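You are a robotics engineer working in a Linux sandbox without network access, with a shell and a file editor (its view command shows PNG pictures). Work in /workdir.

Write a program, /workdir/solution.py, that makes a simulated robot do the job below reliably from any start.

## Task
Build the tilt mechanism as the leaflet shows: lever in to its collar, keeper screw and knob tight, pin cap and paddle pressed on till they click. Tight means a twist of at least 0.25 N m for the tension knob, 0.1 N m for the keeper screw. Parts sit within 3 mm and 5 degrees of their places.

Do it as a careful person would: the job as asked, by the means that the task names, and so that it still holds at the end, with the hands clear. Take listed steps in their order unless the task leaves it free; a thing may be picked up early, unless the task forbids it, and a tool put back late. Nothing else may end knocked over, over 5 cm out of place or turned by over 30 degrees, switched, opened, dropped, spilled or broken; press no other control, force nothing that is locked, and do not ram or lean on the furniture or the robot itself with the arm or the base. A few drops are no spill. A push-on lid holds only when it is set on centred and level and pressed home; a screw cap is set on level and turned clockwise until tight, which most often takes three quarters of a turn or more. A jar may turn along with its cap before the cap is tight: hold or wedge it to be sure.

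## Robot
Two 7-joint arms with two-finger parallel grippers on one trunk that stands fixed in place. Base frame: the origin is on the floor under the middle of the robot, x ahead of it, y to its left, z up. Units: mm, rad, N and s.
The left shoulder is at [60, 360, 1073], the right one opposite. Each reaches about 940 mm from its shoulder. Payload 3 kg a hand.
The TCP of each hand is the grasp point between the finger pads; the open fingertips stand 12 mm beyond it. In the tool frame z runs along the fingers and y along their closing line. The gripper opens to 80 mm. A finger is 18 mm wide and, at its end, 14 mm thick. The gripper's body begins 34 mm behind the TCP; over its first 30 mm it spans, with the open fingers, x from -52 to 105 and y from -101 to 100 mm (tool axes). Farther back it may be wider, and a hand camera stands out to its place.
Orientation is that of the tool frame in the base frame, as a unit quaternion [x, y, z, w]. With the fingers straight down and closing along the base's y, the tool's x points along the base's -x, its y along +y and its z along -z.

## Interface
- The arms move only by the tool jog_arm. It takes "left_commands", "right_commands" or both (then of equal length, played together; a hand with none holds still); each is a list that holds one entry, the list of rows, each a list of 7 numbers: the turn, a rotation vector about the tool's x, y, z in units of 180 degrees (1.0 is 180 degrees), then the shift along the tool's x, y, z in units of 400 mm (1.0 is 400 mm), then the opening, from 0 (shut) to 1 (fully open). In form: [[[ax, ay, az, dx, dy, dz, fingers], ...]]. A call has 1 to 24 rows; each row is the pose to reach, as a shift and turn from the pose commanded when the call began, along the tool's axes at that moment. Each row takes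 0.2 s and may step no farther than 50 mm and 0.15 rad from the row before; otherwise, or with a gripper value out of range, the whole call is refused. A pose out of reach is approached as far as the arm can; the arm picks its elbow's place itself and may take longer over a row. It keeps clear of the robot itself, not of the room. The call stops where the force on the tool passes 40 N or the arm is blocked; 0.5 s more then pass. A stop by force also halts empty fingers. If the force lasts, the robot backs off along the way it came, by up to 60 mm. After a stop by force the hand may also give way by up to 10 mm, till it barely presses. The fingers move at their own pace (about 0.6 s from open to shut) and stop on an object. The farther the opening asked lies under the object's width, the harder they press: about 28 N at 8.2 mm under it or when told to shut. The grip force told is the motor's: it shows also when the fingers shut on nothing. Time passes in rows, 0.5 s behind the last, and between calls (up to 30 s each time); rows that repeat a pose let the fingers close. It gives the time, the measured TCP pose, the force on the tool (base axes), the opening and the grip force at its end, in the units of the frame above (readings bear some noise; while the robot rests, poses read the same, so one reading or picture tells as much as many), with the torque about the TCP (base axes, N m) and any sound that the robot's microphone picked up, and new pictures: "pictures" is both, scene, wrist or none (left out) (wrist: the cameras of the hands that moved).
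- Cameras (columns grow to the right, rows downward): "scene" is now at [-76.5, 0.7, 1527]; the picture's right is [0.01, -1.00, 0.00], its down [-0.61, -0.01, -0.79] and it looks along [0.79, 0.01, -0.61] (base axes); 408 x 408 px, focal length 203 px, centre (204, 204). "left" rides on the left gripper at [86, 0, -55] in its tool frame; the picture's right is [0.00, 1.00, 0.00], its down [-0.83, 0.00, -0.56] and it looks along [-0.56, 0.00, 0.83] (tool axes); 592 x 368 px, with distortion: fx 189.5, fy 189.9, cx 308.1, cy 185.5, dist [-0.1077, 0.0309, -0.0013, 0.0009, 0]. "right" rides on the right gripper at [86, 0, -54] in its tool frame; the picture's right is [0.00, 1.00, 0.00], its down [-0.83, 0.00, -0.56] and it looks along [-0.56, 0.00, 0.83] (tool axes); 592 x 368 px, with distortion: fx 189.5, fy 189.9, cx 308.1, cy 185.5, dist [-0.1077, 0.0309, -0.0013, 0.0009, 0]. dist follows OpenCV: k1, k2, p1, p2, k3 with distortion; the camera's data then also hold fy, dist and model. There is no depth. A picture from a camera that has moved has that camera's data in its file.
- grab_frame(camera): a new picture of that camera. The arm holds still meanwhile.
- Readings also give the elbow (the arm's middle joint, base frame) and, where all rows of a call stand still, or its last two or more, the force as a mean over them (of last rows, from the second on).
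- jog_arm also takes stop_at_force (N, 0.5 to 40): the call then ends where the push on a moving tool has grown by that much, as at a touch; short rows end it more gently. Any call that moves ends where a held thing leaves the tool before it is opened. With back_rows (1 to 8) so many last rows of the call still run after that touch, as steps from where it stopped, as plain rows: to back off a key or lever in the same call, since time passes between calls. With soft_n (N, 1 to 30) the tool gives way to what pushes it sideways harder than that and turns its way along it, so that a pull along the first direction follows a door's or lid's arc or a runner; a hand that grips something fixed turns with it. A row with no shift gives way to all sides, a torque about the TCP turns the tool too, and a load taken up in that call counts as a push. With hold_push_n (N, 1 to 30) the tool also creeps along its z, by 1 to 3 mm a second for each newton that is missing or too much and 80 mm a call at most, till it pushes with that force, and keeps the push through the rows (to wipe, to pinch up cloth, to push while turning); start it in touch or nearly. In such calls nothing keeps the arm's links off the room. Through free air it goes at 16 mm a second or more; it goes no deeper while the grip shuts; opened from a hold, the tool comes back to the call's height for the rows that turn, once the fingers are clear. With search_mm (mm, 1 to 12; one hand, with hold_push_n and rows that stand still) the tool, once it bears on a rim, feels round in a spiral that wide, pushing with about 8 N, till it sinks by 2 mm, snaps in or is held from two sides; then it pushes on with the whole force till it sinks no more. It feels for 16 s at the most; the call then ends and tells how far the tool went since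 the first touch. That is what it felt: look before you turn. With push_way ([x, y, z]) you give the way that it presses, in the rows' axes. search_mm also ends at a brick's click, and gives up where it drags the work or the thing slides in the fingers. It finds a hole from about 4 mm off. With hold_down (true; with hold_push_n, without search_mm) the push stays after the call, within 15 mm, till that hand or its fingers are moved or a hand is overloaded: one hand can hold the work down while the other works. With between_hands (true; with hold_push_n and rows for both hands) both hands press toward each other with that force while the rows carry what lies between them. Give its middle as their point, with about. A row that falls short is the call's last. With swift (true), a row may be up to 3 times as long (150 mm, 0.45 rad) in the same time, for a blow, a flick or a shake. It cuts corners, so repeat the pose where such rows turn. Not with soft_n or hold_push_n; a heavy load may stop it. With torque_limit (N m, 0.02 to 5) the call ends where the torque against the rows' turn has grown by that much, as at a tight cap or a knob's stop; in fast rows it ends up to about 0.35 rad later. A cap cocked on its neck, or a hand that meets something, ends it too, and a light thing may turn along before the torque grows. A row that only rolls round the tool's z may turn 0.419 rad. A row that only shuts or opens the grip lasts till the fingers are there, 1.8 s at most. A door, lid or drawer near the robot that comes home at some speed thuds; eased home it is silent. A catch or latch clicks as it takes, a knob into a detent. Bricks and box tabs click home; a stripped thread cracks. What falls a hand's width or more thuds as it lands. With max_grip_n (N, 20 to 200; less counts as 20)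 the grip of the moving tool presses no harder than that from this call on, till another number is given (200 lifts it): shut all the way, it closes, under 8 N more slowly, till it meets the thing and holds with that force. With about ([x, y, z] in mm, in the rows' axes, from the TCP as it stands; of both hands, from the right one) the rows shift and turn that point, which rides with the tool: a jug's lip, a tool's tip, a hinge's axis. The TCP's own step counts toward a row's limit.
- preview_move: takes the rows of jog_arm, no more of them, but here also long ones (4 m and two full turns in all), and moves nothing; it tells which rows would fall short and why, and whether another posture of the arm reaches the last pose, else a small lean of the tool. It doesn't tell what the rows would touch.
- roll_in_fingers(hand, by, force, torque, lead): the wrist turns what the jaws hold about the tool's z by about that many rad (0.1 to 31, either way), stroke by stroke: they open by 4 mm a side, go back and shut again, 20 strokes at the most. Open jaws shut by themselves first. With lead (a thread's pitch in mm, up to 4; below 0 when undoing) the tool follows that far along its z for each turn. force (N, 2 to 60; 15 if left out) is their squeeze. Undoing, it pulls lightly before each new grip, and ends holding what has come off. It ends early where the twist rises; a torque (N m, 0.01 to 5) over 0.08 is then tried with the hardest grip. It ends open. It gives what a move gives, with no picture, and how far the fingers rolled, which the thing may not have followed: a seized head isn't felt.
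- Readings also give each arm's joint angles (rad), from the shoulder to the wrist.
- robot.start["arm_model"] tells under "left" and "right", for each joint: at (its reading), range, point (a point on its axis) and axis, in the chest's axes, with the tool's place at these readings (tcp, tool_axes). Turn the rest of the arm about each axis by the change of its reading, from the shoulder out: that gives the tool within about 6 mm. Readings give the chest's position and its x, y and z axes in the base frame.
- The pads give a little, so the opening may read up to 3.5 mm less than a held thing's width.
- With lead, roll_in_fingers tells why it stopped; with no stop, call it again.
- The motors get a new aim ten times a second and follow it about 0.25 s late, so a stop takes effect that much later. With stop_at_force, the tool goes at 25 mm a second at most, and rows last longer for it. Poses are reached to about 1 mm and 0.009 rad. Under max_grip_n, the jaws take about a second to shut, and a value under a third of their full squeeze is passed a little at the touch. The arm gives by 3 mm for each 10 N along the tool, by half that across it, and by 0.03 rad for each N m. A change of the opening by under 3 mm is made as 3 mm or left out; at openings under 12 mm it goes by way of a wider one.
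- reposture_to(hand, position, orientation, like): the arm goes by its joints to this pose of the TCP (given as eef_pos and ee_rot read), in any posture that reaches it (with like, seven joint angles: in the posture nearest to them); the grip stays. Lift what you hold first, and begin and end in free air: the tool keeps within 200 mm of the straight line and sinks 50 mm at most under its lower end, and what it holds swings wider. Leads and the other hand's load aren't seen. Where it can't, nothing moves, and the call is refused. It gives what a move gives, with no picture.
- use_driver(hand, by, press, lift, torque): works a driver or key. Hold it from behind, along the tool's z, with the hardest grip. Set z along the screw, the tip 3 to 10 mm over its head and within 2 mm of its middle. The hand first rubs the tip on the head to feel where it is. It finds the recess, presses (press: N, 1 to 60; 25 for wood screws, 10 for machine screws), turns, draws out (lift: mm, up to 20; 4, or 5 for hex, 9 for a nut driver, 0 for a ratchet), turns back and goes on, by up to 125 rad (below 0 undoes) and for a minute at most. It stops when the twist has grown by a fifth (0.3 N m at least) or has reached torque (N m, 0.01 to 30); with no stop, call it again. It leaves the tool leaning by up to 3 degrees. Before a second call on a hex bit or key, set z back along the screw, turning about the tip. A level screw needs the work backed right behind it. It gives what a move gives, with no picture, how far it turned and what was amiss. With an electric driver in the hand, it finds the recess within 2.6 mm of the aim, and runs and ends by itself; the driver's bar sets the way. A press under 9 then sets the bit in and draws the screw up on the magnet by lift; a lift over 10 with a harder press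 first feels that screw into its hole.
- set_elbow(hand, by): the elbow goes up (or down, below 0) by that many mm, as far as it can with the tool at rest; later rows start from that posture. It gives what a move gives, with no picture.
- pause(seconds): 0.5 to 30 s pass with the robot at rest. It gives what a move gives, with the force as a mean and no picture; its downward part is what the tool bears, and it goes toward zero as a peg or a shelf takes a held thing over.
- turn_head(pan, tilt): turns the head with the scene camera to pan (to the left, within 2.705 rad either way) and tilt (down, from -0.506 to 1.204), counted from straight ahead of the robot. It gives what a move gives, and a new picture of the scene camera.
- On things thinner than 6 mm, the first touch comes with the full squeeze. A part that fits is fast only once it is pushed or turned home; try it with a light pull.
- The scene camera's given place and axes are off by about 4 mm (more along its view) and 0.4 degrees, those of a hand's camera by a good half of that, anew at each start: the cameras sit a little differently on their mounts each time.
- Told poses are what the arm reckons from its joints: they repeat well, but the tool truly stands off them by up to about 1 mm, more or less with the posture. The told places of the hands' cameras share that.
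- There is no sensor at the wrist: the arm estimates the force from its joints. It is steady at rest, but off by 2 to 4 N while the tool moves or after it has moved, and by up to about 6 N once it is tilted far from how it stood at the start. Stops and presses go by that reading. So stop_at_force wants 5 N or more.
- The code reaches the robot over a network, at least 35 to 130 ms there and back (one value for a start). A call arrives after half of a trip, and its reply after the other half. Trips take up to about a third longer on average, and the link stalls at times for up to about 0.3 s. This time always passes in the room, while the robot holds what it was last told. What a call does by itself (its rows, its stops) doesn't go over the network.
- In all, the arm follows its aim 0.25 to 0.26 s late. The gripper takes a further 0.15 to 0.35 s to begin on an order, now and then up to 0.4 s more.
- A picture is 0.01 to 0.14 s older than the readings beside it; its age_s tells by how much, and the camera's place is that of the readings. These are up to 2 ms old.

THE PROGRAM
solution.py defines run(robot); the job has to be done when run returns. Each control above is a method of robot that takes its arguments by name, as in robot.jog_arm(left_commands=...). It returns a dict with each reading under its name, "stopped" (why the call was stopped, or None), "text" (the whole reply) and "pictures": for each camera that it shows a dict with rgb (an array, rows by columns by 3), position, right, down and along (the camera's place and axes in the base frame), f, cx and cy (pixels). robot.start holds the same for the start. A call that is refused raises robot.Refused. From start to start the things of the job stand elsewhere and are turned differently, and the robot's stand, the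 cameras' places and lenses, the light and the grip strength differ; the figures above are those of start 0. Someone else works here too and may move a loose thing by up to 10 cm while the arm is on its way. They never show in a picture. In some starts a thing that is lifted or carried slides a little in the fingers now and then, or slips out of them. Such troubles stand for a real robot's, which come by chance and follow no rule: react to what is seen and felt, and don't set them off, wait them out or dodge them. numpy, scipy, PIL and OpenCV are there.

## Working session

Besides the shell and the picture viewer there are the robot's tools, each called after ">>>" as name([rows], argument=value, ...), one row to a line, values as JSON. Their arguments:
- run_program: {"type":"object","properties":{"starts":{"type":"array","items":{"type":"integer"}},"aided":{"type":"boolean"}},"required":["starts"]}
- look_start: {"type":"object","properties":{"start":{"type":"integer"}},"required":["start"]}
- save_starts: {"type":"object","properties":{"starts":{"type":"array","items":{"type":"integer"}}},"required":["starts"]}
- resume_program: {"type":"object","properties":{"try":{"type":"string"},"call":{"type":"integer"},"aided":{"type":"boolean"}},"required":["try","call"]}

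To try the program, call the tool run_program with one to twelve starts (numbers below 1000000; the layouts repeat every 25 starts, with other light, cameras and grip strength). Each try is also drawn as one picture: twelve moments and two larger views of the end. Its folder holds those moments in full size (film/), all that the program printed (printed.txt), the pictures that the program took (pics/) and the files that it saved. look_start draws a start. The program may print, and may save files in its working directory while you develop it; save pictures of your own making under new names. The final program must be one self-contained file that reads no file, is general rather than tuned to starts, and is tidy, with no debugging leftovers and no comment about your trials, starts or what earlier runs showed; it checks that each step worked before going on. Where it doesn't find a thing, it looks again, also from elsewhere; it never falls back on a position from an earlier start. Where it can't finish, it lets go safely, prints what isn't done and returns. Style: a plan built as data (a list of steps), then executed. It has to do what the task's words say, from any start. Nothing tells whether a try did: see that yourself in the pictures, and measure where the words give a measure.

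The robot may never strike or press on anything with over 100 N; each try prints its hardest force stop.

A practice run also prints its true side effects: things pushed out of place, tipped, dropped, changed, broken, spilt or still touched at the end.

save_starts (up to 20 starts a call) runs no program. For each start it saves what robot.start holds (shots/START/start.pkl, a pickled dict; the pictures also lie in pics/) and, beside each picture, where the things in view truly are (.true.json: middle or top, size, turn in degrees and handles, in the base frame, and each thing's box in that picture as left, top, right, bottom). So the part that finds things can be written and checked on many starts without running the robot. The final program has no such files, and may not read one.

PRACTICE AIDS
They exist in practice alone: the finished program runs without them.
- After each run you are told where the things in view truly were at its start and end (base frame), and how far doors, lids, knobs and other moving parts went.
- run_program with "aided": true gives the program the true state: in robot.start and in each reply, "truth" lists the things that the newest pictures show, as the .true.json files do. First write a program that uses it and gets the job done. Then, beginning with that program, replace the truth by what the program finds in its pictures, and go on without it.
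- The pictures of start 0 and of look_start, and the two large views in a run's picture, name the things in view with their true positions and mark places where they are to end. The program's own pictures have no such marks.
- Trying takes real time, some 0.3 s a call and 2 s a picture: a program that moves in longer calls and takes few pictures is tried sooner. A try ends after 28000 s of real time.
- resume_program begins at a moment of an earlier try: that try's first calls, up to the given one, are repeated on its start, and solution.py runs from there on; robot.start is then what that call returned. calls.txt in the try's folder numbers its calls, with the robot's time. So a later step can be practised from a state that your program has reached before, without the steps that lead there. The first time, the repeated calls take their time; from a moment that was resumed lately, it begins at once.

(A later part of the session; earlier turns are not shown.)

```bash
cd /workdir && ls && wc -l src/*.py
```

```text
__pycache__
dev
pics
runs
shots
solution.py
src
start0
tmp
  235 src/a_geometry.py
  121 src/b_models.py
  104 src/b_parts.py
  170 src/c_camera.py
  142 src/c_camera2.py
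  196 src/d_hand.py
  165 src/e_bench.py
  171 src/f_sight.py
  193 src/g_moves.py
  358 src/h_steps.py
 1855 total
```

```bash
cd /workdir && cat src/a_geometry.py src/b_models.py src/b_parts.py
```

```text
"""Builds the chair tilt mechanism of the leaflet with two arms and their hand cameras.

Every part has a small solid model. The models are found in the pictures by their edges, they tell the
planner where a hand has room, and they give each part's seat on the plate. The job itself is the list
PLAN at the end of this file. Lengths are in mm, angles in degrees unless named otherwise; poses are 4 x 4.
"""
import copy
import itertools
from dataclasses import dataclass, field, replace

import cv2
import numpy as np
from scipy.spatial import cKDTree
from scipy.spatial.transform import Rotation


class Trouble(Exception):
    """Something did not go as planned; the step may be tried again."""


# ---------------------------------------------------------------- poses

X, Y, Z = np.eye(3)


def norm(v):
    return np.linalg.norm(v, axis=-1)


def unit(v):
    v = np.asarray(v, float)
    return v / np.maximum(norm(v), 1e-9)[..., None]


def shift(*v):
    pose = np.eye(4)
    pose[:3, 3] = np.ravel(v)
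    return pose


def turn(axis, degrees):
    pose = np.eye(4)
    pose[:3, :3] = cv2.Rodrigues(unit(axis) * np.radians(degrees))[0]
    return pose


def twist(v):
    """The pose that shifts by v[:3] and turns by the rotation vector v[3:]."""
    return shift(v[:3]) @ turn(v[3:], norm(v[3:]))


def inv(pose):
    out = np.eye(4)
    out[:3, :3] = pose[:3, :3].T
    out[:3, 3] = -pose[:3, 3] @ pose[:3, :3]
    return out


def apply(pose, points):
    return np.asarray(points, float) @ pose[:3, :3].T + pose[:3, 3]


def rotvec(pose):
    return Rotation.from_matrix(pose[..., :3, :3]).as_rotvec(degrees=True)


def apart(a, b):
    """How far two poses differ; a degree counts as 1 mm."""
    return max(norm(a[:3, 3] - b[:3, 3]), norm(rotvec(inv(a) @ b)))


def heading(pose):
    return np.degrees(np.arctan2(pose[1, 0], pose[0, 0]))


def angle(a, b):
    return np.degrees(np.arccos(np.clip((unit(a) * unit(b)).sum(-1), -1, 1)))


def swing(a, b):
    """The least turn that takes direction a to direction b."""
    axis = np.cross(a, b)
    return turn(axis if norm(axis) > 1e-9 else frame(a)[:3, 0], angle(a, b))


def frame(z, origin=(0, 0, 0)):
    """A pose whose z axis is the given direction and whose y axis is level."""
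    z = unit(z)
    y = unit(np.cross(Z, z)) if abs(z[2]) < 0.9999 else Y
    pose = shift(origin)
    pose[:3, :3] = np.column_stack([np.cross(y, z), y, z])
    return pose


def about(pose, point, rotation):
    return shift(point) @ rotation @ shift(-np.asarray(point)) @ pose


def blend(a, b, share):
    v = rotvec(inv(a) @ b)
    pose = a @ turn(v, norm(v) * share)
    pose[:3, 3] = a[:3, 3] + share * (b[:3, 3] - a[:3, 3])
    return pose


DOWN = turn(Y, 180)


# ---------------------------------------------------------------- solid models

class Shape:
    """A union of convex solids, with the edges that a camera can see and a cloud of surface points."""

    def __init__(self, step=3.0):
        self.step = step
        self.solids, self.rods = [], []
        self.points = self.tangents = self.cloud = self.corners = np.zeros((0, 3))

    @property
    def middle(self):
        return (self.corners.min(0) + self.corners.max(0)) / 2

    @property
    def size(self):
        return np.ptp(self.corners, axis=0)

    def between(self, low, high):
        return self.cloud[(self.cloud[:, 2] >= low) & (self.cloud[:, 2] <= high)]

    def _edge(self, points, tangents):
        self.points = np.vstack([self.points, points])
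        self.tangents = np.vstack([self.tangents, np.broadcast_to(tangents, np.shape(points))])
        return self

    def line(self, a, b):
        a, b = np.array(a, float), np.array(b, float)
        n = int(norm(b - a) / self.step + 0.4)
        return self._edge(a + (b - a) * ((np.arange(n) + 0.5) / max(n, 1))[:, None], unit(b - a))

    def loop(self, corners):
        for i in range(len(corners)):
            self.line(corners[i - 1], corners[i])
        return self

    def ring(self, centre, axis, radius):
        u, v = frame(axis)[:3, :2].T
        n = max(12, int(2 * np.pi * radius / self.step) // 4 * 4)
        t = np.arange(n)[:, None] * 2 * np.pi / n
        return self._edge(centre + radius * (u * np.cos(t) + v * np.sin(t)), v * np.cos(t) - u * np.sin(t))

    def _solid(self, low, high, normals):
        """Adds the convex solid between two matching outlines."""
        corners = np.vstack([low, high])
        self.solids.append((normals, (corners @ normals.T).max(0)))
        self.corners = np.vstack([self.corners, corners])
        spans = lambda a, b, gap: np.linspace(a, b, int(np.max(norm(b - a)) / gap) + 2)
        rims = [np.vstack([spans(c[i - 1], c[i], 4)[1:] for i in range(len(c))]) for c in (low, high)]
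        if len(rims[0]) != len(rims[1]):
            rims = [low, high]
        caps = [spans(r[::2], r.mean(0) + 0 * r[::2], 8).reshape(-1, 3) for r in rims]
        walls = [spans(low, high, 4).reshape(-1, 3), spans(rims[0][::2], rims[1][::2], 8).reshape(-1, 3)]
        cloud = np.vstack([self.cloud, *rims, *walls, *caps])
        self.cloud = cloud[np.sort(np.unique(np.round(cloud / 3), axis=0, return_index=True)[1])]

    def prism(self, outline, low, high, axes=(0, 1, 2), edges=True):
        basis = np.eye(3)[list(axes)]
        a, b = (np.c_[np.array(outline, float), np.full(len(outline), h)] @ basis for h in (low, high))
        sides = unit(np.cross(np.roll(a, -1, 0) - a, basis[2]))
        sides *= np.sign(((a - a.mean(0)) * sides).sum(1))[:, None]
        self._solid(a, b, np.vstack([sides, basis[2], -basis[2]]))
        if edges:
            self.loop(a).loop(b)
            for p, q in zip(a, b):
                self.line(p, q)
        return self

    def box(self, x, y, z, edges=True):
        return self.prism([(x[0], y[0]), (x[1], y[0]), (x[1], y[1]), (x[0], y[1])], *z, edges=edges)

    def rod(self, low, high, radius, top=None, at=(0, 0), rims=(True, True), edges=True):
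        """A cylinder or cone along z."""
        top = radius if top is None else top
        a, b = np.array([*at, low], float), np.array([*at, high], float)
        t = np.arange(16)[:, None] * np.pi / 8
        out = X * np.cos(t) + Y * np.sin(t)
        sides = unit(np.c_[out[:, :2], np.full(16, (radius - top) / (high - low))])
        self._solid(a + out * radius, b + out * top, np.vstack([sides, Z, -Z]))
        if edges:
            self.rods.append((a, b, radius, top))
            for wanted, centre, r in zip(rims, (a, b), (radius, top)):
                if wanted:
                    self.ring(centre, Z, r)
        return self

    def turned(self, *profile):
        """A solid of revolution about z through the given (height, radius) pairs."""
        profile = [(profile[0][0], 0), *profile, (profile[-1][0], 0)]
        for before, (z0, r0), (z1, r1), after in zip(profile, profile[1:], profile[2:], profile[3:]):
            if z1 > z0:
                self.rod(z0, z1, r0, r1, rims=(before[0] == z0 and before[1] < r0, after[0] == z1 and after[1] < r1))
        return self

    def edges(self, eye):
        """The edge points and their tangents that are seen from eye."""
        points, tangents = [self.points], [self.tangents]
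        for a, b, r0, r1 in self.rods:
            n = int((b[2] - a[2]) / self.step + 0.4)
            toward = (eye - a) * (1, 1, 0)
            c = min(r0 / max(norm(toward), 1e-6), 1)
            share = ((np.arange(n) + 0.5) / max(n, 1))[:, None]
            for side in (1, -1):
                out = unit(toward) * c + side * np.cross(Z, unit(toward)) * np.sqrt(1 - c * c)
                points.append(a + (b - a) * share + out * (r0 + (r1 - r0) * share))
                tangents.append(np.tile(unit(b - a + out * (r1 - r0)), (n, 1)))
        points, tangents = np.vstack(points), np.vstack(tangents)
        seen = ~self.hides(points, eye, -0.2)
        return points[seen], tangents[seen]

    def hides(self, points, eye, grow):
        """Which points have a part of the shape between them and the eye."""
        def crosses(normals, offsets, points):
            rate = normals @ (eye - points).T
            t = ((offsets + grow)[:, None] - normals @ points.T) / np.where(np.abs(rate) < 1e-9, 1e-9, rate)
            return np.where(rate <= -1e-9, t, 0).max(0, initial=0) < np.where(rate > -1e-9, t, 1).min(0, initial=1)

        if not self.solids:
            return np.zeros(len(points), bool)
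        hidden = crosses(np.vstack([np.eye(3), -np.eye(3)]), np.r_[self.corners.max(0), -self.corners.min(0)], points)
        if hidden.any():
            hidden[hidden] = np.any([crosses(*solid, points[hidden]) for solid in self.solids], 0)
        return hidden

    def distance(self, points):
        """A lower bound of each point's distance from the shape, negative inside."""
        return np.min([(normals @ points.T - offsets[:, None]).max(0) for normals, offsets in self.solids], 0)


def plate_shape():
    """x runs toward the stud, y to the side of the pin's head, z up from the foot."""
    s = Shape(4).box((-125, 125), (-88, 88), (0, 18)).box((-112.5, 112.5), (-58.4, 45.1), (18, 20.8), edges=False)
    half = [(83.7, 45.1), (83.7, 80.3), (112.5, 80.3), (112.5, -80.3), (83.7, -80.3), (83.7, -58.4)]
    s.loop([(x, y, 20.5) for x, y in half + [(-x, y) for x, y in half[::-1]]])
    for side in (1, -1):
        s.prism([(-98.2, 20.5), (39.7, 20.5), (39.7, 32), (21.7, 65), (-62.5, 65), (-98.2, 28)],
                *sorted((30.2 * side, 33 * side)), axes=(0, 2, 1))
        for y in (30.2 * side, 33 * side):
            s.ring((PIVOT[0], y, PIVOT[1]), Y, 4.6).ring((LEVER_HOLE[0], y, LEVER_HOLE[1]), Y, 4.3)
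        s.ring((98.4, 67.2 * side, 23), Z, 6.6).ring((-98.4, 67.2 * side, 23), Z, 6.6)
    s.rod(20.5, 31.3, 3.1, at=(PEG, 0)).rod(20.5, 82, 3.8, at=(STUD, 0))
    for y in ((-57.6, -54.2), (-36.8, -33.3)):
        s.box((-87.3, -63.4), y, (55.7, 58))
    return s.box((-87.3, -63.4), (-57.6, -33.3), (20.5, 55.7)).ring((*SCREW_HOLE, 55.7), Z, 2.7)


def housing_shape():
    s = Shape(3).box((-75, 8.4), (-28.8, 28.8), (0, 50.7)).box((8.4, 74.8), (-24.4, 24.4), (0, 3.6))
    s.rod(50.7, 77.2, 19.5, at=(SOCKET, 0)).ring((SOCKET, 0, 77.2), Z, 15.2).ring((51.2, 0, 5.5), Z, 10.3)
    for y in (-28.8, 28.8):
        s.ring((-9.4, y, 22.3), Y, 4.3).ring((-61.5, y, 31), Y, 4.3)
    return s


def keeper_shape():
    s = Shape(2).box((-26.2, -0.9), (-7.6, 7.6), (18, 40.3)).box((-0.9, 25.9), (-7.6, 7.6), (18, 20.5))
    s.box((-26.2, -18.5), (-7.6, 7.6), (0, 18)).box((-9.2, -0.9), (-7.6, 7.6), (0, 18))
    return s.ring((15.9, 0, 20.5), Z, 3)


def paddle_shape():
    outline = [(-9, 24), (9, 24), (21.3, 41), (21.3, 70.5), (15, 77), (-15, 77), (-21.3, 70.5), (-21.3, 41)]
    return Shape(3).prism(outline, -7.7, 7.7, axes=(1, 2, 0)).rod(0, 24, 7.5)


def gripper_shape(opening):
    """In the tool's frame; all but the fingers is drawn a little too large."""
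    s = Shape().prism([(-21, -32), (21, -32), (34, -72), (34, -122), (-34, -122), (-34, -72)], -106, 106, (0, 2, 1), False)
    for side in (1, -1):
        y = lambda d: side * (opening / 2 + d)
        s.box((-9.2, 9.2), sorted((y(0), y(14))), (-5, 12.4), False)
        s.prism([(y(8), -5), (y(14), -5), (y(26), -24), (y(26), -34), (y(10), -34)], -10.5, 10.5, (1, 2, 0), False)
    s.box((-55, -25), (-27, 27), (-86, -34), False).box((20, 78), (-83, -20), (-150, -103), False)
    s.prism([(73, -56), (93, -42), (117, -66), (100, -86), (30, -104), (30, -83)], -22, 22, (0, 2, 1), False)
    return s.rod(-290, -100, 50, edges=False)


def board_shape():
    """The parts board with its cradles and its label; z is 0 on its top."""
    s = Shape(10).loop([(-175, -450, 0), (175, -450, 0), (175, 450, 0), (-175, 450, 0)])
    for x, half, places, top in ((-134, 10, (295, 340), 15), (-139, 10, (-110, -265), 15),
                                 (-78, 21, (-155,), 30), (-78, 31, (-243, -310), 30)):
        for y in places:
            s.box((x - half, x + half), (y - 6, y + 6), (0, top), False)
    s.box((-155, -125), (-395, -365), (0, 16), False).rod(0, 7, 10, at=(-5, 325), edges=False)
    return s.box((-174, -154), (314, 444), (-2, -1), False)


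def surroundings_shape():
    """The room that the leaflet and the cloth take up behind the board."""
    s = Shape().prism([(190, -9), (400, -9), (400, 300), (365, 300)], -230, 230, (0, 2, 1), False)
    return s.box((60, 300), (480, 700), (-9, 80), False)


def pad_marks(opening):
    """The edges between the dark pads and the fingers, as the hand's own camera sees them."""
    s = Shape(1.5)
    for side in (1, -1):
        inner, outer = side * (opening / 2 + 2), side * (opening / 2 + 9)
        s.line((9.6, inner, 8), (9.6, outer, 8)).line((9.6, outer, 7), (9.6, outer, -4.8))
        s.line((8.6, outer, -5.85), (-8.6, outer, -5.85)).line((-9.6, outer - side, -5.85), (-9.6, inner + side, -5.85))
    return s


# Places on the plate and in the housing.
PEG, STUD, SOCKET = -20.3, 66.3, -35.5
PIVOT, LEVER_HOLE, SCREW_HOLE = (5.8, 43), (-46.2, 52), (-75.3, -45.5)

# Round parts have their z along their axis and their origin at the end that goes in first.
SHAPES = {
    "board": board_shape(),
    "surroundings": surroundings_shape(),
    "plate": plate_shape(),
    "stop": Shape(2).rod(0, 14, 11).ring((0, 0, 14), Z, 4.3),
    "housing": housing_shape(),
    "pin": Shape(2).turned((0, 2.3), (4, 3.9), (78, 3.9), (78, 7.9), (91.5, 7.9)),
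    "cap": Shape(1.5).turned((0, 8.4), (15.2, 8.4), (16.7, 7)),
    "spring": Shape(2.5).rod(0, 39.2, 17).ring((0, 0, 39.2), Z, 13.1),
    "sleeve": Shape(3).rod(0, 37, 23).ring((0, 0, 37), Z, 18.5),
    "washer": Shape(2).rod(0, 4.8, 17.1).ring((0, 0, 4.8), Z, 5.3),
    "knob": Shape(3).turned((0, 16), (4, 16), (4, 24.3), (9, 26.7), (37, 26.7), (42, 24.3)),
    "lever": Shape(3).turned((0, 2.4), (5, 3.8), (74, 3.8), (74, 8.7), (77.3, 8.7), (77.3, 3.8), (220, 3.8)),
    "keeper": keeper_shape(),
    "screw": Shape(1).turned((0, 2.35), (11.7, 2.35), (11.7, 4.8), (14.5, 4.8), (15.6, 3.7)),
    "paddle": paddle_shape(),
    "gas lift": Shape(4).turned((0, 12), (25, 13.9), (85, 13.9), (85, 24.4), (200, 24.4)),
    "screwdriver": Shape(3).turned((0, 1.2), (4, 2.3), (101, 2.3), (101, 10.3), (105, 12.7), (124, 12.5), (150, 16),
                                   (194, 16.8), (203, 10)).ring((0, 0, 124), Z, 12.6).ring((0, 0, 190), Z, 16.8),
}

SEATS = {
    "stop": shift(PEG, 0, 21),
    "housing": shift(14.8, 0, 21),
    "pin": frame(Y, (PIVOT[0], -45, PIVOT[1])),
    "cap": frame(-Y, (PIVOT[0], -33.3, PIVOT[1])),
    "spring": shift(STUD, 0, 25),
    "sleeve": shift(STUD, 0, 25),
    "washer": shift(STUD, 0, 65),
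    "knob": shift(STUD, 0, 70),
    "lever": frame(-Y, (LEVER_HOLE[0], 41, LEVER_HOLE[1])),
    "keeper": shift(SCREW_HOLE[0] + 15.9, SCREW_HOLE[1], 37.7) @ turn(Z, 180),
    "screw": shift(*SCREW_HOLE, 46.5),
    "paddle": frame(-Y, (LEVER_HOLE[0], -157.3, LEVER_HOLE[1])),
    "gas lift": shift(14.8 + SOCKET, 0, 72),
}

BOARD, TABLE = 749.0, 740.0
WORK = shift(-70, 55, 0) @ turn(Z, -10)  # the place on the board where both hands reach all round the plate


# ---------------------------------------------------------------- the parts: how they look, lie, are held and go in

@dataclass(eq=False)
class Grip:
    pose: np.ndarray  # the tool in the part's frame
    width: float
    cost: float = 0
    rough: bool = False  # good only for moving the part to a better place
    doubt: float = 0  # how much narrower than width the part may turn out between the fingers


@dataclass
class Part:
    hand: str
    paints: list  # colours, each with the range of z that has it
    rests: list  # how it may lie: the slope of its z and its spin about it; the proper way comes first
    spin: float  # it is the same when turned about its z by this much
    grips: list
    way: list = ()  # the shifts from its seat through which it goes in
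    home: float = 3  # how far short of the way's last point it may stop
    cradle: np.ndarray = None  # where the board keeps it
    squeeze: float = 0  # the opening asked to hold it

    @property
    def turns(self):
        return [turn(Z, degrees) for degrees in np.arange(0, 360, self.spin)]


def grips(z, width, pitches, spins=(0,), at=(0, 0), x=0, back=0, cost=0, **kind):
    """Grips across a part at the height z, the first pitch and spin being the best. Pitch 0 is from its top."""
    return [Grip(shift(*at, z) @ turn(Z, spin) @ turn(Y, pitch) @ DOWN @ shift(x, 0, -back), width,
                 cost + 0.7 * i + 0.1 * j, **kind) for i, pitch in enumerate(pitches) for j, spin in enumerate(spins)]


def straight(start, end=0):
    return [(0, 0, start), (0, 0, end)]


def lowest(name, pose):
    return apply(pose, SHAPES[name].corners)[:, 2].min()


def grounded(name, pose, height):
    return shift(0, 0, height - lowest(name, pose)) @ pose


def resting(name, slope, spin):
    """The pose of a part that lies on a floor at the origin."""
    pose = turn(Y, 90 - slope) @ turn(Z, spin)
    return grounded(name, shift(-apply(pose, SHAPES[name].middle)) @ pose, 0)


UPRIGHT, LYING, INVERTED = (90, 0), (0, 0), (-90, 0)
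DARK, GREY = [("dark", 0, 999)], [("grey", 0, 999)]
TUMBLED = (45, -45, 60, -60, 90, -90, 135, -135)
SCOOPS = [Grip(shift(0, 0, 9) @ turn(Y, 76) @ turn(Z, spin) @ DOWN @ shift(x, 0, -9.6), 15, 2 + abs(x) / 4 + np.sin(np.radians(spin)) ** 2,
               rough=True, doubt=11) for spin in range(0, 360, 15) for x in (0, 5, -5)]

# In the order in which they are looked for: what is easy to tell comes first.
PARTS = {
    "plate": Part("left", [("dark", 19, 21)], [UPRIGHT], 360,
                  grips(55, 66, (0, -12, 12, -24, 24), (0, 180), at=(-5, 0))),
    "gas lift": Part("right", [("grey", 0, 85), ("dark", 85, 200)], [LYING], 7.5,
                     grips(128, 49, (90, -90)), straight(36), 8, cradle=frame(-Y, (-78, -140, 28))),
    "housing": Part("left", DARK, [UPRIGHT, (0, 90), (0, -90)], 360,
                    grips(66, 39, (0,), (90, 270, 75, 105, 255, 285), at=(SOCKET, 0))
                    + grips(68, 39, (-15, -28, 15), (90, 270), at=(SOCKET, 0), cost=1)
                    + grips(68, 39, (0, -15, -28), (45, 135, 225, 315, 0, 180), at=(SOCKET, 0), cost=2, rough=True)
                    + grips(69, 39, TUMBLED[:4], (90, 270), at=(SOCKET, 0), cost=4), straight(68)),
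    "screwdriver": Part("right", [("red", 101, 124), ("dark", 124, 190)], [(2.3, 0)], 7.5,
                        grips(147, 32, (-90,), back=6)),
    "paddle": Part("right", DARK, [LYING], 180,
                   grips(12, 15, (90, 75), (0, 5, -5, 7, -7), back=9)
                   + grips(55, 42.6, (90, -90, 75, -75), back=8, cost=2, rough=True), straight(30), 12),
    "lever": Part("right", DARK, [LYING], 7.5, grips(118, 7.6, (90, 75), back=6.5) + grips(118, 7.6, (90, -90), back=9.5, cost=2),
                  straight(86), 2, cradle=frame(-Y, (-139, -80, 14))),
    "pin": Part("left", GREY, [(3, 0)], 15, grips(85, 15.8, (-50, -60, -70), x=-5.7, back=8.7)
                + grips(50, 7.8, (-90, 90), back=8, cost=2, rough=True), straight(90), 4, cradle=frame(Y, (-134, 275.3, 14))),
    "washer": Part("left", GREY, [UPRIGHT], 15, grips(11, 34.2, (0,)) + grips(13.4, 34.2, (0,), cost=2), straight(24), 6,
                   cradle=shift(-5, 325, 7)),
    "stop": Part("left", [("red", 0, 99)], [UPRIGHT, LYING], 7.5,
                 grips(15, 22, (0,)) + grips(16.3, 22, (-15, -28, 15), cost=1, rough=True)
                 + grips(7, 22, (60, -60, 90), back=7, cost=3, rough=True), straight(50), 8, squeeze=19.5),
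    "cap": Part("right", [("orange", 0, 99)], [UPRIGHT, LYING], 15,
                grips(17, 16.8, (-28,)) + grips(16.5, 16.8, (0, -15, 15), cost=1, rough=True)
                + grips(11, 16.8, (-75, -60), back=9, cost=3) + grips(9, 16.8, (60, 90), back=9, cost=4, rough=True), straight(22), 6),
    "keeper": Part("right", GREY, [UPRIGHT, (0, 90), (0, -90)], 360,
                   grips(38, 25.3, (-10, -20, -30), (-90,), at=(-13.5, 0)) + grips(38, 25.3, (10, 20), (90,), at=(-13.5, 0), cost=2)
                   + grips(36, 15.2, (0, -20, 20), (0, 180), at=(-13.5, 0), cost=2, rough=True)
                   + grips(33, 25.3, (-60, 60, -90, 90), (-90, 90), at=(-13.5, 0), back=9, cost=4, rough=True),
                   [(0, 1.5, 26), (0, 1.5, 9), (0, 0, 6), (0, 0, 0)], 4.5),
    "sleeve": Part("left", GREY, [UPRIGHT, LYING], 15,
                   grips(36, 46, (0, -15, -28, 15)) + grips(26, 46, TUMBLED, back=6, cost=3), straight(64), 8),
    "spring": Part("left", GREY, [UPRIGHT, LYING], 15,
                   grips(36, 34, (0, -15, -28, 15)) + grips(28, 34, TUMBLED, back=4, cost=3), straight(64), 2.5),
    "knob": Part("left", DARK, [UPRIGHT, LYING], 15,
                 grips(32, 52.5, (0,), doubt=2) + grips(34, 52.5, (-15, -28, 15), cost=1, rough=True, doubt=2)
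                 + grips(28, 52.5, TUMBLED, back=7, cost=3, rough=True, doubt=2), straight(20, 10), 2.5),
    "screw": Part("right", [("speck", 0, 99)], [(14, 0), INVERTED], 15,
                  grips(13.4, 9.6, (76,), x=5.5, back=8.3) + SCOOPS
                  + grips(5, 4.7, (155, 180, 205), back=6.5, cost=2, rough=True), straight(17, 7.5), 2),
}
```

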